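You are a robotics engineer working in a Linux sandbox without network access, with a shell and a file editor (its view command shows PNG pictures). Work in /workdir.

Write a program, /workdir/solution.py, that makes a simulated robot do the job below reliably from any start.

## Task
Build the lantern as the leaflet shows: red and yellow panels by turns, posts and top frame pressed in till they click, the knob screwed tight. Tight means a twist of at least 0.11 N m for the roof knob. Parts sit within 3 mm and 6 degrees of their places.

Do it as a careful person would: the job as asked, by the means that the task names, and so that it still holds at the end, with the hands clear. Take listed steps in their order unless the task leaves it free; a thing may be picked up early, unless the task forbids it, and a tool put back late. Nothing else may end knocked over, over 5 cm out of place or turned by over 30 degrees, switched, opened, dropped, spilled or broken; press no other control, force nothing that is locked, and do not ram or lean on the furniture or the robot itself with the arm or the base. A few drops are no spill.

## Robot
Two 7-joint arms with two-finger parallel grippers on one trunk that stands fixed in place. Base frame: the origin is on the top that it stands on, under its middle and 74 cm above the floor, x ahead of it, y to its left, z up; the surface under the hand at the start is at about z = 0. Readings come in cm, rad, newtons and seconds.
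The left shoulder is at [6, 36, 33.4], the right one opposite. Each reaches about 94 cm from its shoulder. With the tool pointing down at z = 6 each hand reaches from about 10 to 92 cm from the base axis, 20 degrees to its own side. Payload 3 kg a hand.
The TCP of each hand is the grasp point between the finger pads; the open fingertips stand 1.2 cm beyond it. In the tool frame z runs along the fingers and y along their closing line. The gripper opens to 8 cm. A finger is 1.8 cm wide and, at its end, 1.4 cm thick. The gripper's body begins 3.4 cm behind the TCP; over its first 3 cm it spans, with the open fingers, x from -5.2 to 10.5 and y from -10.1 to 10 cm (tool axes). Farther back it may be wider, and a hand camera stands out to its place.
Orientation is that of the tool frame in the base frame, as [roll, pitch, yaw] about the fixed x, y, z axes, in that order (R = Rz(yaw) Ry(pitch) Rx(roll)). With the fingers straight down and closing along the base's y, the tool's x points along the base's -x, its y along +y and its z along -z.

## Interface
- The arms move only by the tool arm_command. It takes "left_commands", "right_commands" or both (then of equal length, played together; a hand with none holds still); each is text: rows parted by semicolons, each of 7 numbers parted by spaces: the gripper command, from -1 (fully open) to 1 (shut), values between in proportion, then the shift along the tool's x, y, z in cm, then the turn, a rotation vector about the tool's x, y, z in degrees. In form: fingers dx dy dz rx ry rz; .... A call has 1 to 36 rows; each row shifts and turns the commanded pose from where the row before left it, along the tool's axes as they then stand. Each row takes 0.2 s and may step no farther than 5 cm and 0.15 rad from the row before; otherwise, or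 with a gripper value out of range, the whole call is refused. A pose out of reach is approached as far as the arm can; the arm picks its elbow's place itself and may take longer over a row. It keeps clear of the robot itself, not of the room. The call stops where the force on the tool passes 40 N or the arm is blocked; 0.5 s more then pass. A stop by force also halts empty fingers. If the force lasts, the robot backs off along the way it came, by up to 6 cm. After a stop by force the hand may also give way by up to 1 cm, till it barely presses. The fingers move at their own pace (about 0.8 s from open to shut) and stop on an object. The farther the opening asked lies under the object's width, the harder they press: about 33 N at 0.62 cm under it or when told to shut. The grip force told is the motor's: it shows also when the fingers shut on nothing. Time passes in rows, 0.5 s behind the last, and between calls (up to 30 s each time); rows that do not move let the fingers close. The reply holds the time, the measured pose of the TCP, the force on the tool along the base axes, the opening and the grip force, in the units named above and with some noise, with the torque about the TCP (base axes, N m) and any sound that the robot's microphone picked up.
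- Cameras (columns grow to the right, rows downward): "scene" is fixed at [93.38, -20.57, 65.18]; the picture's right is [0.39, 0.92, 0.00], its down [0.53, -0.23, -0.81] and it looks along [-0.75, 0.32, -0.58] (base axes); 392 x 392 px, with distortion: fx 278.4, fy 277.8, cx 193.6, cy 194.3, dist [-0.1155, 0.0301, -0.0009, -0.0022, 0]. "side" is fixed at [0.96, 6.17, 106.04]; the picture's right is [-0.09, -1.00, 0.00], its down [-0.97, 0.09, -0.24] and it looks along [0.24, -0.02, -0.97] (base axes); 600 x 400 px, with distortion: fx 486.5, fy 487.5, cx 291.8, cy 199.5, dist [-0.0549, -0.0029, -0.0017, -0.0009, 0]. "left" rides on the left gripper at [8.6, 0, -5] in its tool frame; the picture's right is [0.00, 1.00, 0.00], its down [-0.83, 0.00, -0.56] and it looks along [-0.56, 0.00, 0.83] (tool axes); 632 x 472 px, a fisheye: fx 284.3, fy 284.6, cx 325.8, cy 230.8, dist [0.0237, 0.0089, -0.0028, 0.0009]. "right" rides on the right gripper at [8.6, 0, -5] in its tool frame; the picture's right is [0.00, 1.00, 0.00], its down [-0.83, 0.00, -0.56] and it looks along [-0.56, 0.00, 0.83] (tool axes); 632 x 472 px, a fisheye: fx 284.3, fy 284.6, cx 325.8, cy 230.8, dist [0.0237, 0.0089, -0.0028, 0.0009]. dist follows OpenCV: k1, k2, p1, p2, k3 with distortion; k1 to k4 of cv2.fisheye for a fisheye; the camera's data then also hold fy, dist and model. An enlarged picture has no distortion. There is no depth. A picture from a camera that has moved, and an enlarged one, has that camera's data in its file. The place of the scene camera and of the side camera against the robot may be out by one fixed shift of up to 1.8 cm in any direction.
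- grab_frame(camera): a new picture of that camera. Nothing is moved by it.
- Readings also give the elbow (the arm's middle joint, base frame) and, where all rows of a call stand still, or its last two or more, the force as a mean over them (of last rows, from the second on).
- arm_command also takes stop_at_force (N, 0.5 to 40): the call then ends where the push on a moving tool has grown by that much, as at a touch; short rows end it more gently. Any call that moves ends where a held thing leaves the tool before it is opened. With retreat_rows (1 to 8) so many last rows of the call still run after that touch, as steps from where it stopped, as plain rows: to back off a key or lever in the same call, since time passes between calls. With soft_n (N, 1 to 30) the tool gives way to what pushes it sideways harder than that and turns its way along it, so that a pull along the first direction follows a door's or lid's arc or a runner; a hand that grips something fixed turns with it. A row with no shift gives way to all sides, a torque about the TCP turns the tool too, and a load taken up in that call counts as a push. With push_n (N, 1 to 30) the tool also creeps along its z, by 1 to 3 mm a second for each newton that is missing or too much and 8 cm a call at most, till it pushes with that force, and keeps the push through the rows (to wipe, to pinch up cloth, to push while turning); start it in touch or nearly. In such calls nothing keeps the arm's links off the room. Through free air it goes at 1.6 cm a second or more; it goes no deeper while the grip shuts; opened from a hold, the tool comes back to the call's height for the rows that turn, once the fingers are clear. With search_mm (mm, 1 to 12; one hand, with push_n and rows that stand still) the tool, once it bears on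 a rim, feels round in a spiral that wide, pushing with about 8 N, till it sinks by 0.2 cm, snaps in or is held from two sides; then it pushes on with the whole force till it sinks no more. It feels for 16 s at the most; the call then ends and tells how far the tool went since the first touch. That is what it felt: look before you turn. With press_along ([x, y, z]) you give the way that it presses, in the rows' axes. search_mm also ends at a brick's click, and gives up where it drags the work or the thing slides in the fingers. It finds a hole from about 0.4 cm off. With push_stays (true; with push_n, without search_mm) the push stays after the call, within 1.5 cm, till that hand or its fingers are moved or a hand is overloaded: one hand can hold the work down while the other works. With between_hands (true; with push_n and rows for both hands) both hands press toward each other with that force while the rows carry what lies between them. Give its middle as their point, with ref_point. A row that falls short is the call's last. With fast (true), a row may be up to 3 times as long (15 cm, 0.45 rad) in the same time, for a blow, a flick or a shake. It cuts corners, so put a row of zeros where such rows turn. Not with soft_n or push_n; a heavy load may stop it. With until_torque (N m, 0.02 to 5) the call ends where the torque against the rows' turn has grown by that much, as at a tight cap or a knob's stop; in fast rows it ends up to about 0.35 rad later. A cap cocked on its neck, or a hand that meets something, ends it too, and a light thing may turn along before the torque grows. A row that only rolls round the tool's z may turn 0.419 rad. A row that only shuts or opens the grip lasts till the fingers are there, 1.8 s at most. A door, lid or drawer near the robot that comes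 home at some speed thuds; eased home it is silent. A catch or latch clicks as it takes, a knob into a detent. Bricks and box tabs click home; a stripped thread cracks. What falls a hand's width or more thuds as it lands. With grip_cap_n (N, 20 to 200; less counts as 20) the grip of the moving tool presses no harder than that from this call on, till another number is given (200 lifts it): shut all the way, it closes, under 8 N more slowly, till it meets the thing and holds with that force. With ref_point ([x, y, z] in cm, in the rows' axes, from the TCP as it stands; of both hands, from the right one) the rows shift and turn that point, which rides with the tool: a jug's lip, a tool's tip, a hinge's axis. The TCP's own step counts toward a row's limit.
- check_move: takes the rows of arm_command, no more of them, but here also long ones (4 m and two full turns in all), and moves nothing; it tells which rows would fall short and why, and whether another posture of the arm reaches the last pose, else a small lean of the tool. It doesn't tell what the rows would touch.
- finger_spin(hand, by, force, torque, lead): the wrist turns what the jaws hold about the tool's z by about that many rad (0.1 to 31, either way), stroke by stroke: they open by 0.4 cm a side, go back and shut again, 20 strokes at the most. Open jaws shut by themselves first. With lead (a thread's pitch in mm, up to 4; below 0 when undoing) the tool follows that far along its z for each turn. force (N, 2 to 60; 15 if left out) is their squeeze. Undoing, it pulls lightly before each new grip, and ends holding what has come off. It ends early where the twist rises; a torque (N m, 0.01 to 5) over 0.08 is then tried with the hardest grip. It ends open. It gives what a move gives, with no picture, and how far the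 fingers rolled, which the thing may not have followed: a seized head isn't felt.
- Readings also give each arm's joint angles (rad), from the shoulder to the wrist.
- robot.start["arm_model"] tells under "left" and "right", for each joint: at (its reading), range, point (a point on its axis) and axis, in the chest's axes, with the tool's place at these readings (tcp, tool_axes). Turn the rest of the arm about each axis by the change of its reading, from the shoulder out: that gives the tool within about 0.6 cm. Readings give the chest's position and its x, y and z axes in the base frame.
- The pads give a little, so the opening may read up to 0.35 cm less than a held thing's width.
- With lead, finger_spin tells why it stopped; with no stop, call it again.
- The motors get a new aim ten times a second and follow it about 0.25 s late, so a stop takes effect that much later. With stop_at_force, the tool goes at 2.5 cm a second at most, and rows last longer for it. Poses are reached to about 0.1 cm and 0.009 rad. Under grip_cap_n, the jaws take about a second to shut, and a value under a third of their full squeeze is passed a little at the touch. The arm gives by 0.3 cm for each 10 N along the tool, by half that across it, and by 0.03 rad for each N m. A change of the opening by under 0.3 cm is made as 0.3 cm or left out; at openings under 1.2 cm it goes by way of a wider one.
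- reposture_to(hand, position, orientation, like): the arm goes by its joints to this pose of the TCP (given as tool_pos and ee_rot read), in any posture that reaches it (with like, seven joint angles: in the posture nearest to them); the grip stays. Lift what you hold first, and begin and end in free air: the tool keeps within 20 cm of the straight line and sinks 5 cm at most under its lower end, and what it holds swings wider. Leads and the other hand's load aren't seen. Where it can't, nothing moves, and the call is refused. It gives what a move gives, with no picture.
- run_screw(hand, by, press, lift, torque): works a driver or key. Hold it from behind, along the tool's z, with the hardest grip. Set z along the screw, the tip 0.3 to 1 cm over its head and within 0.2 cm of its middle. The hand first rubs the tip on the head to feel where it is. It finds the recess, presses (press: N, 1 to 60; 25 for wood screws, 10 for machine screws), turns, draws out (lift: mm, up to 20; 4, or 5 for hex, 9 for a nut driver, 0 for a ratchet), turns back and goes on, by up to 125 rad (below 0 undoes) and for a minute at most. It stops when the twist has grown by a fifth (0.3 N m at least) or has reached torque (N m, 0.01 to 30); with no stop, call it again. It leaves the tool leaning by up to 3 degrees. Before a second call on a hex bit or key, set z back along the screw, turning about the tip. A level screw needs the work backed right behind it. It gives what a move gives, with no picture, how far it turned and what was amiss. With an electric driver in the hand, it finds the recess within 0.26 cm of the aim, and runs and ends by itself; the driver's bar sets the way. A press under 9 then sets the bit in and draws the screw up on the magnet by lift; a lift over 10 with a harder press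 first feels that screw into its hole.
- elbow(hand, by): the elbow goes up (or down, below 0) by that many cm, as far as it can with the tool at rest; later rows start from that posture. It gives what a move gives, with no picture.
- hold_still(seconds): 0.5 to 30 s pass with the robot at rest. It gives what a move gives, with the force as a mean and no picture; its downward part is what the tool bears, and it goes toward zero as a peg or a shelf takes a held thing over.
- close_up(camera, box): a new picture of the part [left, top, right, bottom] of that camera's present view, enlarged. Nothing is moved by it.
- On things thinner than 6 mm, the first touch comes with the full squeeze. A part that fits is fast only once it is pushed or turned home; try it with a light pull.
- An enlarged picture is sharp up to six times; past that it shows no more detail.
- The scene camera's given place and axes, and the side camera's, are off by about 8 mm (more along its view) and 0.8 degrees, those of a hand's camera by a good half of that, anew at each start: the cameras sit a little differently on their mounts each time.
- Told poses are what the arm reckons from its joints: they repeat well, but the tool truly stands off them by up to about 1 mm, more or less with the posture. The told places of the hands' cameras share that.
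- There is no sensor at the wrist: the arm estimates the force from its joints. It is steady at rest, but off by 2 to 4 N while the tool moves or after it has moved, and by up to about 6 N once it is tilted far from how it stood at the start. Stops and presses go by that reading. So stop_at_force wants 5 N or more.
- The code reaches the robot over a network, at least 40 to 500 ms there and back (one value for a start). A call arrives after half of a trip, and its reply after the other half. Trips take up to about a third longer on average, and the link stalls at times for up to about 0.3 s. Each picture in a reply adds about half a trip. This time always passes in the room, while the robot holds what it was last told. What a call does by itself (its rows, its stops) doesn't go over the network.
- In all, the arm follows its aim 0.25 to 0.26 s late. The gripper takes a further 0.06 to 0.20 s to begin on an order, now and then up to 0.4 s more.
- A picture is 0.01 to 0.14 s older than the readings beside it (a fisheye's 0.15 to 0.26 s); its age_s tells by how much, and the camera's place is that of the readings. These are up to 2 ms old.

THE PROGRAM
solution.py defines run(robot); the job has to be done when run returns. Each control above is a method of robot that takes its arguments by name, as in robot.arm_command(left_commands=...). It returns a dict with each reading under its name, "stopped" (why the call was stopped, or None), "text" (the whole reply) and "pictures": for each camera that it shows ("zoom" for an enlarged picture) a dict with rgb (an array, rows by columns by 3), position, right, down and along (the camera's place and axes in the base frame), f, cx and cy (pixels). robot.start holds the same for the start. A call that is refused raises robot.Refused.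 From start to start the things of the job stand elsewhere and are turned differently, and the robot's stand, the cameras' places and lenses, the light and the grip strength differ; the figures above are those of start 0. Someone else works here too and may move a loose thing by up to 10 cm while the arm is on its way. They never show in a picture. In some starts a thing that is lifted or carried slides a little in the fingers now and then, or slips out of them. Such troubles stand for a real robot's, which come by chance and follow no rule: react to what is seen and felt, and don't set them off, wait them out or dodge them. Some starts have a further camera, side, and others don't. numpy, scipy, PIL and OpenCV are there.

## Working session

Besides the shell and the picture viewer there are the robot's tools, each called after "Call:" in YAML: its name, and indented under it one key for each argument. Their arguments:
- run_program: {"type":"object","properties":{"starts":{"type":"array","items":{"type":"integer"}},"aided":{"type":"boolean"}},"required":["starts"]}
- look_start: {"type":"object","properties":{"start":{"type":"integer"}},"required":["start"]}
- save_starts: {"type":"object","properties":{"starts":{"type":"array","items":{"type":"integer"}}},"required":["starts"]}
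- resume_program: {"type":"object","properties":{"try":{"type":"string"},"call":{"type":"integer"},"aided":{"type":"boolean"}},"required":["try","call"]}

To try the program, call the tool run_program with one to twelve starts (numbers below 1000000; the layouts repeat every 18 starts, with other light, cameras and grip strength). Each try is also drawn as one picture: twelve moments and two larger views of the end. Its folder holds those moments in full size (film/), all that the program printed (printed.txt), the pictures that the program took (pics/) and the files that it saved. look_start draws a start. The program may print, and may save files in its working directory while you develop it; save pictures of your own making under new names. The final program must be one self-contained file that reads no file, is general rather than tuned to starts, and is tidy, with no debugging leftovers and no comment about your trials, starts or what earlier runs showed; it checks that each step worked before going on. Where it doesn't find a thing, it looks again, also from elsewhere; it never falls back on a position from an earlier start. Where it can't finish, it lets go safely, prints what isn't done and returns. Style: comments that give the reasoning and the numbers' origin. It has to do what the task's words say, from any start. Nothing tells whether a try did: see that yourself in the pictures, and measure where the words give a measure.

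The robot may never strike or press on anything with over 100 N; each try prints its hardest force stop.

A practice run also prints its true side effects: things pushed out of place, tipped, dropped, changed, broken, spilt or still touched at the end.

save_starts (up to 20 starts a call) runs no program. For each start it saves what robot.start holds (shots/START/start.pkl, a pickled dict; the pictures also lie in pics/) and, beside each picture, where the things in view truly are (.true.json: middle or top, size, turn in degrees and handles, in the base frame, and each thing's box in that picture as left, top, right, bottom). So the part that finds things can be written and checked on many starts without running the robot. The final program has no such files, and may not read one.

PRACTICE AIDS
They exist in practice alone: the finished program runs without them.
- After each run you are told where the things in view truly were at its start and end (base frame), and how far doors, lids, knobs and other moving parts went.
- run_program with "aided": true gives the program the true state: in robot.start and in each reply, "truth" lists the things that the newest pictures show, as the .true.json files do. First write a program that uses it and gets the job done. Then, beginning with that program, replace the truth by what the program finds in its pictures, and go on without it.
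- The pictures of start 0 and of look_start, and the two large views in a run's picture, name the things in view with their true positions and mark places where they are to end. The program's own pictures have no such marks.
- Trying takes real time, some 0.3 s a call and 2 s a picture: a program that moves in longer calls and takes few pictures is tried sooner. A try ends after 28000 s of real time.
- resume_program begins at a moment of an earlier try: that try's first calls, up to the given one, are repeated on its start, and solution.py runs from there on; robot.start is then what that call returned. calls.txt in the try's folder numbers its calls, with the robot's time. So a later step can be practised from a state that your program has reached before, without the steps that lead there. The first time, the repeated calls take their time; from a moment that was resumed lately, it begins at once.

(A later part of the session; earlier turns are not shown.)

```bash
cd /workdir && cat src/7_job*
```

```text
# ------------------------------------------------------------------------------------------------
# Looking
# ------------------------------------------------------------------------------------------------

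CONFIRMED = 0.45    # share of edges; true fits reach 0.65 to 0.95
CERTAIN = 0.78      # no false fit reaches this share

# How far a part may be off in the fingers (tool axes; cm, rad) if it has stayed put, and if it has slid.
STAYED = np.r_[0.12, 0.06, 0.1, np.radians([0.4, 1.2, 1.5])]
SLID = np.r_[0.5, 0.06, 0.7, np.radians([0.4, 6, 4])]

# Tool poses (x, y, z, yaw) from which the left camera overlooks the table; the right one's are
# their mirror images. The first three are always taken; the others serve a wider search.
OUTLOOKS = [(38, 34, 36, -15), (38, 29, 36, -90), (34, 24, 36, -175),
            (52, 44, 32, -170), (29, 54, 34, -10), (32, 10, 30, -180), (52, 14, 36, -150)]


class Eyes:
    """Finds and measures things with the hand cameras, and keeps the table up to date."""

    def __init__(self, arms, table, planner):
        self.arms, self.table, self.planner = arms, table, planner

    def robot_parts(self, arm):
        """What of the robot may stand in this arm's pictures, besides its own fingers."""
        return np.vstack([PEDESTALS, MAST] + [other.spheres for other in self.arms if other is not arm])

    def glance(self, arm, load=NO_BALLS):
        view = arm.glance(np.vstack([self.robot_parts(arm), load]))
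        if arm.table is not None:
            view.colours = colour_maps(view, arm.table)
        return view

    def zoom(self, arm, spheres, margin=0.5):
        corners = spheres[:, None, :3] + (spheres[:, None, 3:] + margin) * np.vstack([np.eye(3), -np.eye(3)])
        view = arm.zoom(corners.reshape(-1, 3), self.robot_parts(arm))
        view.colours = colour_maps(view, arm.table)
        return view

    def measure(self, kind, pose, views, sigma, without, load=NO_BALLS, frame=None):
        """Fits a pose, leaving out the edges that the load and all things but one hide."""
        spheres = np.vstack([self.table.spheres(without), load])
        spheres = spheres[length(spheres[:, :3] - pose[:3, 3]) < 35] * [1, 1, 1, 0.85]
        found, fit = fit_pose(kind, pose, views, sigma, spheres, frame)
        overlay(kind, pose, found, fit, views, sigma, spheres, "" if frame is None else "framed")  #DEV
        return found, fit

    def outlook(self, arm, x, y, z, yaw):
        self.planner.go(arm, shift(x, y * arm.side, z) @ downward(yaw * arm.side))
        arm.rest()
        return self.glance(arm)

    def survey(self):
        """Finds everything, and calibrates the cameras on the way."""
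        for arm in self.arms:
            arm.follow([raised(arm.pose, max(0, 37 - arm.pose[2, 3]))])
        views = {}
        for arm in self.arms:
            views[arm] = [self.outlook(arm, *place) for place in OUTLOOKS[:3]]
            arm.table = table_chroma(views[arm])
            for view in views[arm]:
                view.colours = colour_maps(view, arm.table)
        every = [view for arm in self.arms for view in views[arm]]
        self.find_large_things(every)
        for arm in reversed(self.arms):
            self.calibrate(arm)
            for view in views[arm]:
                view.remount(arm.mount)
        base = self.table.lantern.pose
        self.find_large_things(every)
        self.table.lantern.pose, self.table.lantern.known = base, True
        self.table.read_racks(every)
        for kind in (HOLDER, KNOB, CANDLE):
            pose, score = self.table.find(kind, every, rests=kind.rests[:2 if kind is KNOB else 1])
            note("found", kind.name, describe(pose), score)  #DEV
            self.table.things.append(Thing(kind, pose))

    def find_large_things(self, views):
        """The trays lie to either side and the leaflet at the back, all squarely to the robot."""
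        self.table.things, square, base = [], (-10, 0, 10), Lantern()
        for kind, area, yaws in ((TRAY, [(15, 55), (0, 55)], square), (TRAY, [(15, 55), (-55, 0)], square),
                                 (LEAFLET, [(50, 90), (-30, 30)], square), (ROOF, Table.AREA, None),
                                 (base, Table.AREA, None), (FRAME, Table.AREA, None)):
            pose, score = self.table.find(kind, views, area, kind.rests[:1], yaws)
            note("found", kind.name, describe(pose), score)  #DEV
            if score < SEEN / 2:
                raise Setback(f"the {kind.name} wasn't found")
            self.table.things.append(Thing(kind, pose, known=kind in (TRAY, LEAFLET)))
        self.table.lantern = self.table.of(base)[0]

    def calibrate(self, arm):
        """Finds how the camera truly sits on the hand, from the base seen from four sides.

        The base's height is known. A mount error moves the base's apparent place round with the
        hand's yaw, and the far picture tells an error of angle from one of place."""
        base, views, apparent = self.table.lantern, [], []
        for yaw, height, aside in ((-180, 20, (2, 0)), (-90, 14, (0, 0)), (-90, 34, (0, 22)), (0, 17, (-3, 0))):
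            x, y = base.pose[:2, 3]
            self.planner.go(arm, shift(x + aside[0], y + aside[1] * arm.side, height) @ downward(yaw * arm.side))
            arm.rest()
            view = self.zoom(arm, base.spheres, 1.5)
            pose, _ = self.table.search(BASE, [view], base).refine(base.pose[None], spread(0.8, 0.5, 0, 3))
            pose, fit = self.measure(BASE, pose, [view], spread(0.4, 0.8, 0.5, 2), base)
            if fit.share < CONFIRMED:
                raise Setback("the base isn't where it was seen")
            views.append(view)
            apparent.append(pose)

        def placing(values, view):
            return (inverse(view.told @ nudged(np.eye(4), values[:6]))
                    @ nudged(base.pose, [*values[6:8], 0, 0, 0, values[8]]))

        def misses(values):
            holes = circle(6, 2.25, 6)
            return np.concatenate([values / doubt] + [
                (view.pixels(apply(placing(values, view), holes)) - view.project(apply(pose, holes))).ravel()
                for view, pose in zip(views, apparent)])

        doubt = np.r_[spread(0.6, 0.6, 0.5, 0.5), 2, 2, 0.1]
        rough = least_squares(misses, np.zeros(9)).x
        fit = fit_edges(BASE, views, lambda step, view: placing(rough + step, view),
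                        np.r_[spread(0.1, 0.1, 0.25, 0.25), 0.1, 0.1, 0.01])
        values = rough + fit.step
        note("mount", arm.name, values, fit.share, fit.doubt)  #DEV
        if fit.share < 0.65:
            raise Setback("the base moved while the camera was calibrated")
        arm.mount = values[:6]
        base.pose = nudged(base.pose, [*values[6:8], 0, 0, 0, values[8]])

    def inspect(self, thing):
        """Measures a thing from two sides, or more if need be, and notes whether it is there.
        Returns the whole pictures."""
        wholes, zooms = [], []
        for _ in range(4):
            arm = self.planner.go_and_see(thing, wholes)
            arm.rest()
            if self.table.racked(thing) and not wholes and self.sight_loose(arm, thing):
                break
            wholes.append(self.glance(arm))
            if self.table.seek(thing, wholes, around(thing.middle)):
                search = CloseSearch(thing, wholes, self.table)
                candidates = search.candidates()
                thing.found_at(candidates[0][0])
                zooms.append(self.zoom(arm, thing.spheres, 2.0))
                enough = CERTAIN if len(zooms) == 2 else 0.65
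                if len(zooms) > 1 and self.identify(thing, zooms, search, candidates) > enough:
                    break
            elif len(wholes) > 1:       # from one side alone, it may be hidden or edge-on
                break
        return wholes

    def identify(self, thing, zooms, search, candidates):
        """Finds how the thing lies. Colours leave some of that open, so the likely poses are tried
        on the edges in turn. Returns the share of them that the pictures confirm."""
        kind, fits = thing.kind, []

        def merit(entry):
            # A part seldom comes to stand on its head.
            pose, fit = entry
            return fit.count * fit.share * (1 if pose[2, 2] > -0.5 else 0.85)

        for start, sigma in candidates:
            middle = shift(*Thing(kind, start).middle)
            fits += [self.measure(kind, start @ twin, zooms, sigma, thing, frame=middle)
                     for twin in (STANDING, *kind.twins)]
            pose, fit = max(fits, key=merit)
            if fit.share > CERTAIN:
                break
        thing.found_at(pose)
        thing.known = fit.share > CONFIRMED and search.scores(pose[None])[0] > SEEN
        note("identify", kind.name, describe(pose), fit.share, search.scores(pose[None])[0], "#%d" % _N[0])  #DEV
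        return fit.share

    def locate(self, thing):
        """Looks where the thing should be, then over the whole table from more and more places.
        Returns whether it was found."""
        places = [(arm, place) for place in OUTLOOKS for arm in self.arms]
        places.sort(key=lambda entry: entry[0].side * thing.middle[1] < 0)
        if thing.perch is not None and self.sight_perched(thing):
            return True
        views = self.inspect(thing)
        while places and not thing.known:
            views += [self.outlook(arm, *place) for arm, place in places[:3]]
            del places[:3]
            if self.table.seek(thing, views, Table.AREA):
                views += self.inspect(thing)
        return thing.known

    def sight_perched(self, thing):
        """Whether a part that fell over its seat has stayed there, in it or askew on it."""
        kind, seated, fallen, wholes, zooms = thing.kind, thing.perch, thing.pose, [], []
        thing.pose = seated
        for _ in range(2):
            arm = self.planner.go_and_see(thing, wholes)
            arm.rest()
            wholes.append(self.glance(arm))
            zooms.append(self.zoom(arm, thing.spheres, 2.0 if kind.small else 5.0))
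        search = self.table.search(kind, wholes, thing, self.table.lantern)
        starts = [seated, raised(seated, kind.fitting.depth)]
        starts += [search.refine(starts[1][None], spread(2, 1, 10, 15), 10)[0] for _ in range(3)]
        pose, fit = max((self.measure(Upper(kind, kind.fitting.depth * kind.small), start, zooms, spread(0.3, 0.3, 3, 3), thing)
                         for start in starts), key=lambda entry: entry[1].share * entry[1].count)
        note("perched", kind.name, describe(pose), fit.share, fit.count)  #DEV
        thing.known, thing.perch = fit.share > 0.65 and fit.count > 30, None
        thing.pose = pose if thing.known else fallen
        return thing.known

    def sight_loose(self, arm, thing):
        """Takes the thing's pose as this arm's own camera has it; returns whether it is there."""
        kind = thing.kind
        view = self.zoom(arm, thing.spheres, 1.0)
        if self.table.racked(thing):
            # It can lean a little in its stand, a panel only sideways.
            sigma = np.r_[0.35, 0.35, 0.05, np.radians([1.5, 0.3 if kind.period else 1.5, 1.5])]
            pose, fit = self.measure(Upper(kind, 1.7), thing.pose, [view], sigma, thing)
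        else:
            pose, fit = self.measure(kind, thing.pose, [view], spread(0.25, 0.05, 0.5, 2), thing)
        thing.known = fit.share > CONFIRMED
        if thing.known:
            thing.pose = pose
        return thing.known

    def sight_hold(self, arm, thing, hold, doubtful):
        """The held part's pose in the tool frame. The jaws centre it, but it may have slid along
        them. From the hand's own camera a slide can look like a tilt, so when in doubt the other
        hand's camera looks too."""
        kind, tool = thing.kind, arm.pose
        held = Thing(kind, tool @ hold)
        views = [self.zoom(arm, held.spheres)]
        pose, fit = self.measure(kind, held.pose, views, STAYED, thing, frame=tool)
        if fit.share < CERTAIN or doubtful:
            views = [self.zoom(arm, held.spheres, 2.0)] + self.sight_from_beside(arm, held)
            fits = [self.measure(kind, held.pose, views, STAYED, thing, frame=tool)]
            fits += [self.measure(kind, raised(held.pose, -drop), views, SLID, thing, frame=tool) for drop in (0, 1.5)]
            slid = max(fits[1:], key=lambda entry: entry[1].share)
            pose, _ = slid if slid[1].share > max(fits[0][1].share + 0.05, CONFIRMED) else fits[0]
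        return inverse(tool) @ pose

    def sight_from_beside(self, holder, thing):
        """The other hand's picture of a held thing, in a list; that is empty if it can't get one."""
        try:
            arm = self.planner.go_and_see(thing, holder=holder)
            arm.rest()
            views = [self.zoom(arm, thing.spheres, 2.5)]
        except Setback:
            views = []
        self.planner.use(holder)
        return views

    def sight_lantern(self, arm, held, load):
        """Measures the lantern afresh, since it stands loose and each push may shift it."""
        lantern = self.table.lantern
        spheres = lantern.spheres
        view = self.zoom(arm, spheres[spheres[:, 2] > lantern.kind.shown[0][1][2, 3]])
        sigma = spread(0.2, 0.08, 0.2, 1.5) if lantern.known else spread(0.5, 0.08, 0.2, 8)
        pose, fit = self.measure(lantern.kind, lantern.pose, [view], sigma, held, load)
        lantern.known = fit.share > CONFIRMED and fit.count > 25
        if not lantern.known:
            pose, score = self.table.find(lantern.kind, [self.glance(arm, load)], around(lantern.middle),
                                          without=[lantern, held])
            note("lantern?", describe(pose), score)  #DEV
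            if score < SEEN:
                return
        lantern.found_at(pose)

    def sight_slot(self, arm, held, stand, load):
        """A slot leaves 0.05 cm to each side, less than an arm is off from one posture to another.
        So it is measured from where the arm is now, unless its neighbours hide it."""
        view = self.zoom(arm, moved_balls(stand, SLOT.spheres))
        pose, fit = self.measure(SLOT, stand, [view], spread(0.15, 0.02, 0.1, 0.7), held, load)
        return pose if fit.share > 0.65 and fit.count > 15 else stand

    def sight_seated(self, arm, thing):
        """The pose of a part that has been let go in its seat, or None if it isn't there."""
        kind, sunk = thing.kind, thing.kind.fitting.depth * (thing.pose[2, 3] < BASE.top)
        sigma = np.r_[0.1, 0.05, 0.1, np.radians([3, 0.3, 0.5])] if kind.period else spread(0.12, 0.25, 1, 1)
        pose, fit = self.measure(Upper(kind, sunk), thing.pose, [self.zoom(arm, thing.spheres)], sigma, thing)
        return pose if fit.share > CONFIRMED and length(pose[:3, 3] - thing.pose[:3, 3]) < 0.6 else None


# ------------------------------------------------------------------------------------------------
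< truncated lines 283-387 >
...it is lifted and tried at the next offset."""
        way, fitting, clicks = self.held, thing.kind.fitting, self.link.clicks
        arm, aimed = way.arm, way.goal @ inverse(way.hold)
        depth = fitting.depth if way.seat is not None else 1.6 * self.table.is_stand(thing.kind, way.goal)

        def above():
            self.check_hold(thing)
            return arm.pose[2, 3] - aimed[2, 3]

        def home():
            if way.seat is None:
                return above() < 0.6
            return self.link.clicks > clicks if fitting.clicks else abs(above()) < min(0.3, 0.6 * fitting.depth)

        if length(arm.pose[:2, 3] - aimed[:2, 3]) > 1.5:
            arm.follow([raised(aimed, above())])
        if fitting.hover > depth + 3:
            arm.settle(raised(aimed, fitting.hover - 0.5), 0.05)
        for offset in offsets:
            tool = shift(*way.goal[:3, :3] @ offset) @ aimed
            if not arm.follow([raised(tool, depth + 0.4)], stop_at_force=8):
                arm.settle(raised(tool, depth + 0.4))
                arm.follow([raised(tool, -0.8)], stop_at_force=8)
            note(" touch", above(), offset[:2], step_between(tool, arm.pose)[:2], arm.reading("contact_force"))  #DEV
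            if not home() and -0.3 < above() < depth - 0.12:
                # It has found the chamfer, so a firm push can only bring it home.
                arm.follow([raised(arm.pose, -above() - 1.5)], stop_at_force=fitting.force)
                arm.rest()
                note(" pressed", above(), step_between(tool, arm.pose)[:2], arm.reading("contact_force"), self.link.clicks)  #DEV
            if home() or not 0.1 < above() < depth + 0.6:
                break
            arm.follow([raised(arm.pose, depth + 1.0 - above())])
        return home()

    def put(self, thing, seats):
        """Brings the held part to its goal and lets go. The offsets that it tries are steps of about
        the play that the parts have; a panel has the least of it across its faces."""
        arm, kind = self.held.arm, thing.kind
        for misses, along in enumerate((0, 0, 0.15, -0.15)):
            self.aim(thing, doubtful=misses % 2 == 1)
            if not self.planner.still_fits(thing, self.held):
                self.held = self.planner.choose_again(thing, self.held, seats) or self.held
                self.aim(thing)
            if isinstance(kind, Panel):
                offsets = lattice([along], [0, 0.13, -0.13, 0.26, -0.26], [0])
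            else:
                offsets = [np.zeros(3), *circle(0.13 + 0.05 * misses, 0, 4, 45 * misses)]
            # A first miss on the lantern, which is measured afresh, more likely comes from a slide.
            if self.lower(thing, offsets if misses or self.held.seat is None else offsets[:1]):
                break
        else:
            raise Setback(f"the {kind.name} doesn't go in")
        way, tool = self.held, arm.pose
        if kind is KNOB and way.seat is not None:
            way = self.screw(thing, way)
        thing.pose = way.goal
        self.let_go(way)
        if way.seat is None:
            thing.known = self.table.racked(thing)
            thing.set_down += 1
        else:
            if not kind.fitting.clicks and kind is not KNOB:
                self.verify(thing, way, tool)
            self.table.things.remove(thing)
            self.table.lantern.kind = Lantern((*self.table.lantern.kind.parts, (kind, way.seat)))

    def let_go(self, way):
        arm, self.held = way.arm, None
        if way.width < 0.5:
            # A panel tips over against its slot's wall from 1.6 degrees on. Jaws that open by only
            # 0.16 cm a side keep it under that till it has come to rest.
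            arm.set_width(0.62)
            self.link.call("hold_still", seconds=1)
            arm.follow([raised(arm.pose, height) for height in np.arange(0.5, 3.1, 0.5)])
        else:
            arm.set_width(min(OPEN, way.width + 2 * FINGER_ROOM))
            arm.follow([raised(arm.pose, 3)], stop_at_force=12)
        arm.fingers = -1.0 if way.width > 2 else arm.fingers
        arm.follow([raised(arm.pose, LOOK_DISTANCE - 3)])

    def verify(self, thing, way, tool):
        """Looks whether a part that doesn't click sits in its place. A panel that leans is taken
        again with the tool pose it went in with, which sets it upright."""
        arm, panel, missed = way.arm, way.width < 0.5, 0
        for _ in range(5):
            arm.fingers, look = -1.0, raised(tool, LOOK_DISTANCE)
            if panel or missed:
                arm.follow([self.planner.aside(arm, look, (5 + 2 * missed) * look[:3, 1], thing)])
            arm.rest()
            pose = self.eyes.sight_seated(arm, thing)
            if pose is None:
                missed += 1
                if missed == 3:
                    # It was felt to go home, so it counts as out only if it shows somewhere else.
                    thing.known = False
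                    if self.eyes.locate(thing) and length(thing.middle - Thing(thing.kind, way.goal).middle) > 1.5:
                        raise Setback(f"the {thing.kind.name} hasn't stayed in its place")
                    return
            elif panel and angle_between(pose[:3, 2], UP) > 2:
                note("  LEANS")  #DEV
                arm.fingers = 1 - 2.4 / 4       # its top may be 0.7 cm aside
                arm.follow([look])
                arm.settle(raised(tool, 4))
                if not arm.follow([tool], stop_at_force=8):
                    arm.set_width(0)
                self.let_go(way)
            else:
                return

    def regrip(self, thing, way, sunk):
        """Lets go of the knob, rolls back, and takes it again right on its axis."""
        arm = way.arm
        arm.set_width(way.width + 0.8)
        arm.follow([raised(arm.pose, 1.5)])      # half of that only takes the push off
        arm.roll(arm.roll_room() - STROKE)
        thing.pose = shift(*thing.pose[:2, 3], way.goal[2, 3] - sunk)
        pose, fit = self.eyes.measure(KNOB, thing.pose, [self.eyes.zoom(arm, thing.spheres)],
                                      spread(0.15, 0.03, 0.05, 0.05), thing)
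        if fit.share > 0.6:
            thing.pose = pose
        # The jaws creep down as they push; from this height their tips stay clear of the roof.
        tool = shift(*thing.pose[:3, 3] + 1.8 * UP) @ downward(heading(-arm.pose[:3, 0]))
        arm.follow([tool])
        arm.settle(tool, 0.05)
        arm.set_width(0)
        note(" regrip", describe(arm.pose), arm.width, describe(pose), fit.share)  #DEV
        if abs(arm.width - way.width) > 0.3:
            raise Unfinished("the knob isn't between the fingers")

    def screw(self, thing, way):
        """Turns the knob down its thread, stroke by stroke; returns the way with its new seat.

        The lantern weighs only 4 N. It would turn along from 0.15 N m on, and rocking it by half a
        degree tips the panels in their slots. So the hand presses it down and gives way sideways.
        The torque reading is noisy and now and then ends a stroke for nothing, so the knob counts
        as home only when three more strokes meet the same twist at once, or six if that is early."""
        arm, turned, firm = way.arm, 0.0, 0
        arm.roll(0, pause=5, push_n=10, soft_n=GIVE, press_along=[float(v) for v in -arm.pose[2, :3]])
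        note(" pushed", describe(arm.pose), describe(arm.pose @ way.hold), describe(way.goal), arm.reading("contact_force"))  #DEV
        thing.pose = way.goal
        for stroke in range(45):
            if not stroke or arm.roll_room() < 30:
                self.regrip(thing, way, THREAD_DEPTH * min(1.0, turned / THREAD_TURN))
            # The hand overshoots a stop and springs back with a jolt, so it comes to the seat slowly.
            left = THREAD_TURN - 120 - turned
            degrees, pace = (min(left, STROKE), 7) if left > 10 else (64, 2)
            gained, stopped = arm.roll(min(degrees, arm.roll_room()), pace, 3, push_n=PUSH, soft_n=GIVE, until_torque=TWIST)
            note(" stroke", gained, turned, stopped, describe(arm.pose), arm.reading("wrist_torque"), arm.reading("contact_force"), arm.width)  #DEV
            turned += gained
            firm = firm + 1 if stopped and gained < 12 else int(stopped)
            if firm > (3 if turned > THREAD_TURN - 80 else 6):
                break
        else:
            raise Unfinished("the knob doesn't get tight")
        # A last pull, which needs no sensing: squeezing with 22 N, the jaws slip at about 0.29 N m.
        arm.roll(15, 2, 3, push_n=15, soft_n=GIVE, grip_cap_n=22)
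        note(" pulled", describe(arm.pose), arm.reading("wrist_torque"), arm.reading("contact_force"), arm.width)  #DEV
        seat = raised(way.seat, -THREAD_DEPTH)
        return way._replace(seat=seat, goal=self.table.lantern.pose @ seat)

    def put_back(self, thing):
        """Frees the hand by the way that is surest to be open: back to where the part came from."""
        self.held = self.held._replace(goal=thing.pose, seat=None)
        try:
            self.put(thing, [])
        except Setback:
            if self.held:
                thing.pose = self.set_down()

    def set_down(self):
        """Lets go of the held part where it first touches, straight below; returns its pose there."""
        way = self.held
        way.arm.follow([raised(way.arm.pose, -way.arm.pose[2, 3])], stop_at_force=6)
        pose = way.arm.pose @ way.hold
        self.let_go(way)
        return pose

    def move(self, thing, seats):
        """Moves the thing into one of the seats, or else to a place that allows a better grip.
        Returns False if there is no way to take it."""
        way = None
        try:
            for stray in (self.table.lantern, thing):
                if not stray.known and not self.eyes.locate(stray):
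                    raise Unfinished(f"the {stray.kind.name} can't be found")
            way = self.planner.choose(thing, seats)
            if way is None:
                thing.known = False
                return False
            self.pick(thing, way)
            self.put(thing, seats)
        except Setback as setback:
            print(f"Trying again: {setback}.")
            note("SETBACK", setback)  #DEV
            if self.held:
                self.put_back(thing)
            if way:
                thing.failed.append((way.arm, way.tool))
            thing.known = False
        return True

    def drag(self, thing):
        """Draws a fallen part toward the open, with the shut fingertips on it. Returns False if
        there is no way to do that."""
        plan = thing.pose[2, 2] < 0.97 and self.planner.choose_drag(thing)
        if not plan:
            return False
        arm, tool, step = plan
        arm.fingers = -1.0
        self.planner.go(arm, backed(tool, LOOK_DISTANCE))
        arm.set_width(0)
        if not arm.follow([raised(tool, 2)], stop_at_force=6):
            arm.follow([raised(tool, -1.5)], stop_at_force=5)
        note(" drag touch", describe(arm.pose), step_between(tool, arm.pose)[:3], arm.reading("contact_force"))  #DEV
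        start = arm.pose
        arm.follow([shift(*step) @ start], push_n=5, press_along=[float(v) for v in -start[2, :3]], stop_at_force=12)
        note(" dragged", describe(arm.pose), step_between(start, arm.pose)[:3], arm.reading("contact_force"))  #DEV
        thing.pose = shift(*(arm.pose - start)[:2, 3] / 2) @ thing.pose       # it may not have followed all the way
        arm.follow([raised(arm.pose, 2), backed(raised(arm.pose, 2), LOOK_DISTANCE - 2)])
        arm.fingers, thing.known = -1.0, False
        return True

    def make_room(self, thing):
        """For a part that no grip can move: drags it out or, every third time, clears away what is in its way."""
        occupant = self.planner.at_rack_end(thing)
        if occupant and self.move(occupant, []):
            return
        if thing.stuck % 3 and self.drag(thing):
            return
        for _ in range(2):      # what is in its way may be hemmed in too
            thing = self.planner.in_the_way(thing)
            note("in the way", thing and thing.kind.name, thing and describe(thing.pose))  #DEV
            if thing is None or self.move(thing, []) or self.drag(thing):
                return

    def next_part(self, kind):
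        """A fallen part comes first. If no grip can move it, it waits for the others, which may be
        what hems it in, unless it lies by the lantern. Taking the farthest of those in a rack
        first frees its far places for those that need a new grip."""
        def urgency(thing):
            waits = thing.stuck == 1 and length((thing.middle - self.table.lantern.middle)[:2]) > 13
            return not waits, not self.table.racked(thing) or thing.set_down > 0, thing.pose[0, 3]

        return max(self.table.of(kind), key=urgency)

    def install(self, kind, seats):
        """Puts one more part of this kind into one of the seats."""
        free = [seat for seat in seats if not self.table.lantern.kind.has(kind, seat)]
        for _ in range(20):
            thing = self.next_part(kind)
            note("=====", kind.name, describe(thing.pose), self.link.readings["clock"], "call", self.link.count); checkpoint(self)  #DEV
            if not self.move(thing, free):
                thing.stuck += 1
                try:
                    if self.next_part(kind) is thing:
                        self.make_room(thing)
                except Setback as setback:
                    print(f"Trying again: {setback}.")
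            if thing not in self.table.things:
                return
        raise Unfinished(f"the {kind.name} couldn't be put in")

    def survey(self):
        for _ in range(4):
            try:
                return self.eyes.survey()
            except Setback as setback:
                print(f"Looking again: {setback}.")
                note("SETBACK", setback)  #DEV
        raise Unfinished("the parts can't be made out")

    def missing(self):
        """The names of the parts that aren't in yet."""
        built = self.table.lantern.kind if self.table.lantern else Lantern()
        return [kind.name for kind, seats in STEPS for seat in seats if not built.has(kind, seat)]

    def finish(self):
        """Sets down whatever is still held, and takes both hands away."""
        if self.held:
            self.set_down()
        try:
            self.planner.use(None)
        except Setback as setback:
            print(f"The hands stay where they are: {setback}.")


def run(robot):
    builder = Builder(robot)
    try:
        builder.survey()
        for kind, seats in STEPS:
            for _ in seats:
                builder.install(kind, seats)
        print("The lantern is built.")
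    except (Unfinished, robot.Refused) as reason:
        print(f"Stopped: {reason}. Not put in: {', '.join(builder.missing())}.")
    builder.finish()
```

```bash
cd /workdir && sed -n 278,392p src/7_job.py
```

```text
        pose, fit = self.measure(Upper(kind, sunk), thing.pose, [self.zoom(arm, thing.spheres)], sigma, thing)
        return pose if fit.share > CONFIRMED and length(pose[:3, 3] - thing.pose[:3, 3]) < 0.6 else None


# ------------------------------------------------------------------------------------------------
# Handling
# ------------------------------------------------------------------------------------------------

# The knob sinks 0.61 cm on a thread of 1 mm pitch. It is twisted to twice the 0.11 N m asked for,
# as the wrist's torque is known only to about 0.1 N m.
THREAD_DEPTH, THREAD_TURN, TWIST = 0.61, 2200, 0.22
STROKE = 224        # degrees; the wrist can roll that far, and it fills one call
PUSH, GIVE = 20, 4  # N; so pressed down, the lantern rocks only from 9 N across the knob


class Builder:
    def __init__(self, robot):
        self.link, self.table = Link(robot), Table()
        self.arms = [Arm(self.link, "left"), Arm(self.link, "right")]
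        self.planner = Planner(self.arms, self.table)
        self.eyes = Eyes(self.arms, self.table, self.planner)
        self.held = None        # the way of the part that is in a hand

    def pick(self, thing, way):
        """Takes the thing up. Its pose stays that of the place it came from."""
        arm, kind = way.arm, thing.kind
        arm.fingers = -1.0
        before = thing.pose
        self.planner.go(arm, self.planner.lookout(thing, way))
        arm.rest()
        if not self.eyes.sight_loose(arm, thing):
            raise Setback(f"the {kind.name} isn't where it was")
        tool = thing.pose @ inverse(before) @ way.tool
        if self.table.racked(thing):
            self.table.remember_stand(thing)
        if not any(arm.reaches([backed(tool, LOOK_DISTANCE), tool, *out])
                   for out in self.planner.ways_out(arm, tool, CRUISE, (thing, way))):
            raise Setback(f"in this posture the arm couldn't lift the {kind.name} out")
        arm.fingers = 1 - way.opening / 4
        arm.follow([backed(tool, LOOK_DISTANCE), backed(tool, 4.5)], stop_at_force=12)
        arm.settle(backed(tool, 4.5), 0.08)
        arm.follow([tool], stop_at_force=12)
        if length(arm.pose[:3, 3] - tool[:3, 3]) > 0.35:
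            raise Setback(f"the hand met something on its way to the {kind.name}")
        arm.settle(tool, 0.08)
        if isinstance(kind, Panel) and abs(thing.pose[2, 1]) > 0.9:
            arm.follow([raised(tool, -0.5)], stop_at_force=6)       # lying flat, it needs all the hold there is
        off = (inverse(arm.pose) @ tool)[:3, 3] * [1, 0, 1]
        arm.set_width(0)
        note("gripped", kind.name, arm.width, off)  #DEV
        if not max(0.12, way.width - 0.45) < arm.width < way.width + 0.5:
            arm.set_width(way.opening)
            thing.fell_at(thing.middle)
            raise Setback(f"the {kind.name} wasn't caught")
        thing.pose = tool @ way.hold
        self.held = way._replace(hold=shift(*off) @ way.hold)

    def check_hold(self, thing):
        """Raises a setback if the part has slipped out. It is then sought under the hand."""
        way, kind = self.held, thing.kind
        if way.arm.width < 0.5 * way.width:
            self.held, way.arm.fingers = None, -1.0
            thing.fell_at(Thing(kind, way.arm.pose @ way.hold).middle)
            if way.seat is not None and length((thing.middle - way.goal[:3, 3])[:2]) < (4 if kind.small else 9):
                thing.perch = way.goal
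            raise Setback(f"the {kind.name} slipped out")

    def carry(self, thing, goal):
        arm = self.held.arm
        try:
            step = step_between(arm.pose, goal)
            short = [raised(arm.pose, step[2]), goal]
            if length(step[:2]) < 5 and length(step[3:]) < 0.15 and arm.reaches(short):
                arm.follow(short)
            else:
                self.planner.travel(arm, goal, (thing, self.held))
            arm.rest()
        finally:
            self.check_hold(thing)

    def aim(self, thing, doubtful=False):
        """Hovers by the goal, and measures both the part in the fingers and the lantern."""
        arm, kind, lantern = self.held.arm, thing.kind, self.table.lantern
        for attempt in range(3):
            way = self.held
            hover = raised(way.goal, kind.fitting.hover) @ inverse(way.hold)
            if way.seat is not None and kind in (FRAME, ROOF):
                # These hide the lantern under them, so it is sighted past their side.
                hover = self.planner.aside(arm, raised(hover, 2), (15 + 2 * attempt) * hover[:3, 1], thing)
            elif way.seat is not None:
                # A panel's dark foot shows against the table, but not against the slot and the posts.
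                outward = 4 * (way.width < 0.5) * unit((way.goal - lantern.pose)[:3, 3] * [1, 1, 0])
                hover = self.planner.overlooking(arm, shift(*outward) @ hover, RED.fitting.hover - kind.fitting.hover)
            self.carry(thing, hover)
            self.held = way = way._replace(hold=self.eyes.sight_hold(arm, thing, way.hold, doubtful))
            self.check_hold(thing)
            load = moved_balls(arm.pose @ way.hold, kind.spheres)
            if way.seat is None:
                if isinstance(kind, Panel) and self.table.is_stand(kind, way.goal):
                    self.held = way._replace(goal=self.eyes.sight_slot(arm, thing, way.goal, load))
                return
            self.eyes.sight_lantern(arm, thing, load)
            self.held = way._replace(goal=lantern.pose @ way.seat)
            if lantern.known:
                return
        raise Setback("the lantern can't be made out")

    def lower(self, thing, offsets):
        """Lowers the part by feel and presses it home; returns whether it got there. Each time
        that it meets the rim instead, it is lifted and tried at the next offset."""
        way, fitting, clicks = self.held, thing.kind.fitting, self.link.clicks
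        arm, aimed = way.arm, way.goal @ inverse(way.hold)
        depth = fitting.depth if way.seat is not None else 1.6 * self.table.is_stand(thing.kind, way.goal)

        def above():
```

```bash
cd /workdir && cat src/5_arm.py
```

```text
# ------------------------------------------------------------------------------------------------
# The hand's shape, and the arms
# ------------------------------------------------------------------------------------------------

OPEN = 8.0
SHOULDER_HEIGHT = 33.4
# The robot's fixed parts: the two arm pedestals with their shoulders, and the mast with its foot
# and bracket.
PEDESTALS = np.vstack([balls(lattice([6], [-36, 36], np.arange(3, 36, 4)), 8.0), balls(lattice([1], [-36, 36], [3, 8]), 8.0),
                       balls(lattice([6], [-36, 36], [SHOULDER_HEIGHT - 2]), 12.1)])
MAST = np.vstack([balls(lattice([0], [0], [2, 3]), 5.6), balls(lattice([0], [0], [7]), 3.5),
                  balls(lattice(np.arange(-9, 3, 1.5), [-1.5, 1.5], [10]), 2.0),
                  balls(np.linspace([-2.4, 0, 12], [-9.3, 1.3, 60], 25), 3.0)])


def downward(yaw, pitch=0.0):
    """Fingers down and camera toward -x, then pitched so that the camera rises, then yawed."""
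    return turn("z", yaw) @ turn("y", 180 + pitch)


def hand_boxes(width):
    """The hand as boxes in the tool frame: rows of middle and half size."""
    inner = width / 2
    spans = [(-1.7, 1.7, -10.2, 10.2, -5.0, -3.4), (-2.3, 2.3, -10.2, 10.2, -10.3, -5.0),      # palm
             (-5.2, -2.3, -1.7, 1.7, -8.5, -4.5), (2.3, 7.5, -1.5, 1.5, -10.3, -6.5),          # bracket
             (7.5, 11.0, -1.5, 1.5, -8.5, -4.4), (-4.4, 4.4, -4.4, 4.4, -18.0, -10.3)]         # camera, flange
    for near, far, low, high in ((0.0, 1.4, -0.9, 1.2), (0.1, 2.0, -2.0, -0.9), (0.3, 2.6, -3.4, -2.0)):
        spans += [(-0.9, 0.9, inner + near, inner + far, low, high),
                  (-0.9, 0.9, -inner - far, -inner - near, low, high)]
    spans = np.array(spans, np.float32)
    return (spans[:, ::2] + spans[:, 1::2]) / 2, (spans[:, 1::2] - spans[:, ::2]) / 2


def finger_spheres(width):
    return np.array([[x, side * (width / 2 + out), z, 0.7] for side in (-1, 1) for x in (-0.35, 0.35)
                     for out, z in ((0.7, 0.6), (0.7, -0.3), (1.2, -1.2), (1.7, -2.1), (1.9, -3.0))])


def hand_gaps(tools, width, spheres):
    """For each tool pose the least distance from the hand to the spheres; at most 10."""
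    gaps = np.full(len(tools), 10.0)
    for k in range(0, len(tools), 50):
        batch = tools[k:k + 50]
        near = spheres[(length(spheres[:, None, :3] - batch[:, :3, 3]).min(1) < 22 + spheres[:, 3])]
        if len(near):
            local = apply(inverse(batch), near[:, :3]).astype(np.float32)
            for middle, half in zip(*hand_boxes(width)):
                outside = np.maximum(np.abs(local - middle) - half, 0)
                gaps[k:k + 50] = np.minimum(gaps[k:k + 50], (np.sqrt(np.einsum("ijk,ijk->ij", outside, outside))
                                                             - near[:, 3]).min(1))
    return gaps


def pedestal_room(tools):
    """How much nearer to its pedestals the robot would let the hand come. check_move shows that it
    keeps the palm 14.5 cm from their axes, and the camera 12.7 cm."""
    points = apply(tools, np.array([[0, -6, -5.1], [0, 0, -5.1], [0, 6, -5.1], [8.6, 0, -7.1]]))
    distances = np.hypot(points[..., 0] - 6, np.abs(points[..., 1]) - 36)
    return (np.where(points[..., 2] < 50, distances, 30) - [14.5, 14.5, 14.5, 12.7]).min(1)


def lowest(tools, width):
    """The height of the hand's lowest point."""
    middles, halves = hand_boxes(width)
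    return (apply(tools, middles)[..., 2] - np.abs(tools[:, 2, :3]) @ halves.T).min(1)


def sphere_gap(these, those):
    if not len(these) or not len(those):
        return np.inf
    return (cdist(these[:, :3], those[:, :3]) - these[:, 3:] - those[:, 3]).min()


def raised(pose, height):
    return shift(0, 0, height) @ pose


def backed(tool, distance):
    """The tool pose drawn back, halfway between straight up and along its fingers."""
    return shift(*distance * unit(UP - tool[:3, 2])) @ tool


def rows_through(poses, fingers):
    """The command rows that lead through the poses."""
    steps = [step_between(np.eye(4), inverse(a) @ b) for a, b in zip(poses, poses[1:])]
    return [" ".join(f"{v:.4f}" for v in (fingers, *step[:3], *np.degrees(step[3:]))) for step in steps]


class Link:
    """The line to the robot. It keeps the newest readings and counts the clicks heard."""

    def __init__(self, robot):
        self.robot, self.readings, self.clicks = robot, dict(robot.start), 0

    def call(self, control, **arguments):
        reply = getattr(self.robot, control)(**arguments)
        self.readings.update(reply)
        self.count = getattr(self, "count", 0) + 1  #DEV
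        if control != "check_move" and (reply["stopped"] or "heard" in reply["text"] or "reach" in reply["text"]): note("   !", self.count, control, [r[:110] for r in reply["text"].splitlines() if r.startswith(("stopped", "heard")) or "reach" in r])  #DEV
        self.clicks += any(row.startswith("heard") and ("snap" in row or "click" in row)
                           for row in reply["text"].splitlines())
        return reply


class Arm:
    # Ranges (rad) of the joints that limit this job: shoulder lift, elbow, wrist pitch and roll.
    LIFT, ELBOW, PITCH, ROLL = 1.728, (0.105, 3.037), (-0.576, 3.124), (-3.648, 2.077)

    def __init__(self, link, name):
        self.link, self.name = link, name
        self.side = 1 if name == "left" else -1
        self.shoulder = np.array([6.0, 36.0 * self.side, SHOULDER_HEIGHT])
        self.fingers = -1.0
        self.way_back = []      # the poses by which it came into a tight place, last first
        self.mount, self.table = np.zeros(6), None
        self.lens = View(link.robot.start["pictures"][name], self.mount)
        self.camera = inverse(self.pose) @ self.lens.told

    def reading(self, name):
        return np.array(self.link.readings[f"{self.name}_{name}"], float)

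    @property
    def pose(self):
        pose = shift(*self.reading("tool_pos"))
        pose[:3, :3] = Rotation.from_euler("xyz", self.reading("ee_rot")).as_matrix()
        return pose

    @property
    def width(self):
        return float(self.reading("gripper_width"))

    @property
    def shut(self):
        return self.fingers == 1

    # ---- kinematics; the link lengths are those of robot.start["arm_model"]

    @property
    def spheres(self):
        """The arm as it stands, from the shoulder to the fingers."""
        flange = self.pose @ shift(0, 0, -20.7)
        wrist = flange @ turn("z", self.side * np.degrees(self.reading("joint angles")[6])) @ shift(8.8)
        bones = [self.shoulder, self.reading("elbow"), wrist[:3, 3], flange[:3, 3], apply(self.pose, -12 * UP[None])[0]]
        palm = apply(self.pose, np.vstack([lattice([0], [-8, -4, 0, 4, 8], [-6.5]), [[9, 0, -6.5], [0, 0, -2]]]))
        return np.vstack([balls(np.linspace(a, b, 6), 6.0) for a, b in zip(bones, bones[1:])]
                         + [balls(palm, 3.0), moved_balls(self.pose, finger_spheres(self.width))])

    def postures(self, tools):
        """The easiest posture for each tool pose: its strain (infinite if there is none), the
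        wrist's roll, and points along the wrist and forearm. With the roll given, the other joints
        follow in closed form, so all rolls are tried."""
        rolls = np.linspace(*self.ROLL, 67)[1:-1]
        wrists = tools[:, None] @ np.array([shift(0, 0, -20.7) @ turn("z", self.side * np.degrees(roll)) @ shift(8.8)
                                            for roll in rolls])
        axes, centres = wrists[..., :3, :3], wrists[..., :3, 3]
        x, y, z = np.einsum("nkij,nki->jnk", axes, self.shoulder - centres)
        upper, fore = np.hypot(8.25, 31.6), np.hypot(8.25, 38.4)
        with np.errstate(invalid="ignore"):
            elbow = (np.arctan(8.25 / 31.6) + np.arctan(8.25 / 38.4)
                     + np.arccos((x * x + y * y + z * z - upper ** 2 - fore ** 2) / (2 * upper * fore)))
            out = 8.25 * (1 - np.cos(elbow)) + 31.6 * np.sin(elbow)
            back = -8.25 * np.sin(elbow) - 31.6 * np.cos(elbow) - 38.4
            twist = -np.arcsin(y / out)
        pitch = (np.arctan2(out * np.cos(twist), back) - np.arctan2(x, z) + 1.5) % (2 * np.pi) - 1.5
        across = 8.25 * np.cos(twist)
        local = np.stack([across * np.cos(pitch) + 38.4 * np.sin(pitch), -8.25 * np.sin(twist),
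                          across * np.sin(pitch) - 38.4 * np.cos(pitch)], -1)
        elbows = centres + np.einsum("nkij,nkj->nki", axes, local)
        rise = (elbows[..., 2] - SHOULDER_HEIGHT) / upper
        spare = np.minimum.reduce([self.ELBOW[1] - elbow, elbow - 0.6, pitch - self.PITCH[0], self.PITCH[1] - pitch,
                                   np.broadcast_to(np.minimum(rolls - self.ROLL[0], self.ROLL[1] - rolls), x.shape),
                                   rise + 0.1])
        strain = 3 * np.clip(1 - spare / 0.4, 0, 1) ** 2 + 0.4 * twist ** 2 + 0.6 * (1 - rise)
        strain = np.where(spare > 0, strain, np.inf)
        best = np.arange(len(tools)), np.argmin(strain, 1)
        wrist, flange = centres[best], apply(tools, -20.7 * UP[None])[:, 0]
        links = [flange, (flange + wrist) / 2] + [wrist + part * (elbows[best] - wrist) for part in (0, 0.15, 0.3, 0.5)]
        return strain[best], rolls[best[1]], np.nan_to_num(np.stack(links, 1))

    def attitude(self, pose, roll):
        """The pose as position, lean and yaw. The yaw counts on past a half turn as the wrist's roll
        does, so that going straight between two attitudes never crosses the roll's end stop."""
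        axis = np.cross(-UP, pose[:3, 2])
        lean = unit(axis) * np.radians(angle_between(-UP, pose[:3, 2]))
        yaw = heading(Rotation.from_rotvec(-lean).apply(-pose[:3, 0]))
        expected = heading(pose[:3, 3] - self.shoulder) + self.side * np.degrees(roll)
        return np.r_[pose[:3, 3], lean, expected + wrapped(yaw - expected)]

    def swing(self, start, goal, roll=None):
        """Poses from start to goal, turning the way round that the wrist allows."""
        rolls = self.postures(np.array([start, goal]))[1]
        first, last = self.attitude(start, rolls[0] if roll is None else roll), self.attitude(goal, rolls[1])
        steps = 1 + int(max(abs(last[6] - first[6]) / 40, np.degrees(length(last[3:6] - first[3:6])) / 25))
        return [nudged(downward(key[6]), key[:6]) for key in np.linspace(first, last, steps + 1)[1:]]

    # ---- moving

    def reaches(self, path):
        """Asks the robot, whose own reckoning of its joints and its body has the last word."""
        try:
            rows = ";".join(rows_through([self.pose, *path], self.fingers))
            return "fall short" not in self.link.call("check_move", **{f"{self.name}_commands": rows})["text"]
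        except self.link.robot.Refused:
            return False

    def follow(self, path, **options):
        """Goes through the poses; returns why it ended early, or None. The rows start from the
        measured pose, so each move also takes out the error that the one before left."""
        rows = rows_through(subdivided([self.pose, *path], 4.5, 7.5), self.fingers)
        for k in range(0, len(rows), 36):
            reply = self.link.call("arm_command", **{f"{self.name}_commands": ";".join(rows[k:k + 36])}, **options)
            if reply["stopped"] or "out of reach" in reply["text"]:
                return reply["stopped"] or "out of reach"
        return None

    def roll_room(self):
        """How far the wrist can still roll clockwise, in degrees, keeping 40 from its end stop."""
        roll = self.reading("joint angles")[6]
        return np.degrees(roll - self.ROLL[0] if self.side > 0 else self.ROLL[1] - roll) - 40

    def roll(self, degrees, pace=22, pause=0, **options):
        """Rolls round the tool's axis by `pace` degrees a row, after a pause of so many rows.
        Returns how far the hand has turned clockwise, and whether it was stopped."""
        count, start = 1 + int(abs(degrees) / pace), heading(self.pose[:3, 0])
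        rows = [f"{self.fingers:.4f} 0 0 0 0 0 {angle:.4f}" for angle in [0] * pause + [degrees / count] * count]
        reply = self.link.call("arm_command", **{f"{self.name}_commands": ";".join(rows)}, **options)
        return degrees / 2 + wrapped(start - heading(self.pose[:3, 0]) - degrees / 2), bool(reply["stopped"])

    def is_at(self, pose):
        error = step_between(self.pose, pose)
        return length(error[:3]) < 1.5 and length(error[3:]) < 0.1

    def settle(self, pose, within=0.035):
        """Joint friction leaves a move up to 0.1 cm aside. That repeats when the hand comes down
        the same way again, so it can be taken out, and stays out as the hand goes on down."""
        for _ in range(4):
            error = step_between(self.pose, pose)
            note("    settle", error)  #DEV
            if length(error[:2]) < within and length(error[3:]) < 0.006:
                break
            self.follow([raised(pose, 1.0), pose])

    @property
    def twisted(self):
        """Passing near its own shoulder, the arm swings its elbow out sideways and leaves it there."""
        return abs(self.reading("joint angles")[2]) > 0.6

    def reposture(self, pose):
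        """Goes to the pose by the joints, ending with the elbow up. The hand has to be high in free air."""
        facing = -self.side * np.radians(heading(pose[:3, 3] - self.shoulder))
        like = [facing, 0.0, 0.0, 2.3, 0.0, 1.0, self.postures(pose[None])[1][0]]
        try:
            self.link.call("reposture_to", hand=self.name, position=[float(v) for v in pose[:3, 3]],
                           orientation=[float(v) for v in Rotation.from_matrix(pose[:3, :3]).as_euler("xyz")],
                           like=[float(v) for v in like])
        except self.link.robot.Refused as refusal:
            print(f"The {self.name} arm keeps its posture: {refusal}")

    def rest(self):
        """A picture is up to 0.26 s older than its readings, so the arm must have come to rest."""
        self.link.call("hold_still", seconds=0.5)

    def set_width(self, width):
        self.fingers = 1 - width / 4
        self.follow([self.pose])

    # ---- looking

    def picture(self, reply, name, blockers):
        view = View(reply["pictures"][name], self.mount)
        self.link.pictures = getattr(self.link, "pictures", 0) + 1; view.number, view.truth, view.tool = self.link.pictures, reply.get("truth"), self.pose  #DEV
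        view.blockers = np.vstack([moved_balls(self.pose, finger_spheres(self.width)), blockers])
        view.palm = (self.pose @ turn("y", -68))[:3, 0]     # it begins 70 degrees from the fingers' direction
        return view

    def glance(self, blockers=NO_BALLS):
        return self.picture(self.link.call("grab_frame", camera=self.name), self.name, blockers)

    def zoom(self, points, blockers=NO_BALLS):
        """An enlarged picture that holds the points. It shows at most 50 px to the cm, as the
        models are true only to about 0.03 cm, and at most the sixfold size (a box of 105 px)."""
        local = apply(inverse(self.pose @ self.camera @ nudged(np.eye(4), self.mount)), points)
        pixels, size = self.lens.pixels(local), np.array(self.lens.rgb.shape[1::-1])
        low, high = np.clip(pixels.min(0), 0, size), np.clip(pixels.max(0), 0, size)
        finest = size[0] / 2 * self.lens.picture["f"] / length(local.mean(0)) / 50
        half = np.clip(max((high - low).max() / 2 + 15, finest), 53, 190)
        middle = np.clip((low + high) / 2, half, size - half)
        box = [int(v) for v in (*(middle - half), *(middle + half))]
        return self.picture(self.link.call("close_up", camera=self.name, box=box), "zoom", blockers)
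```

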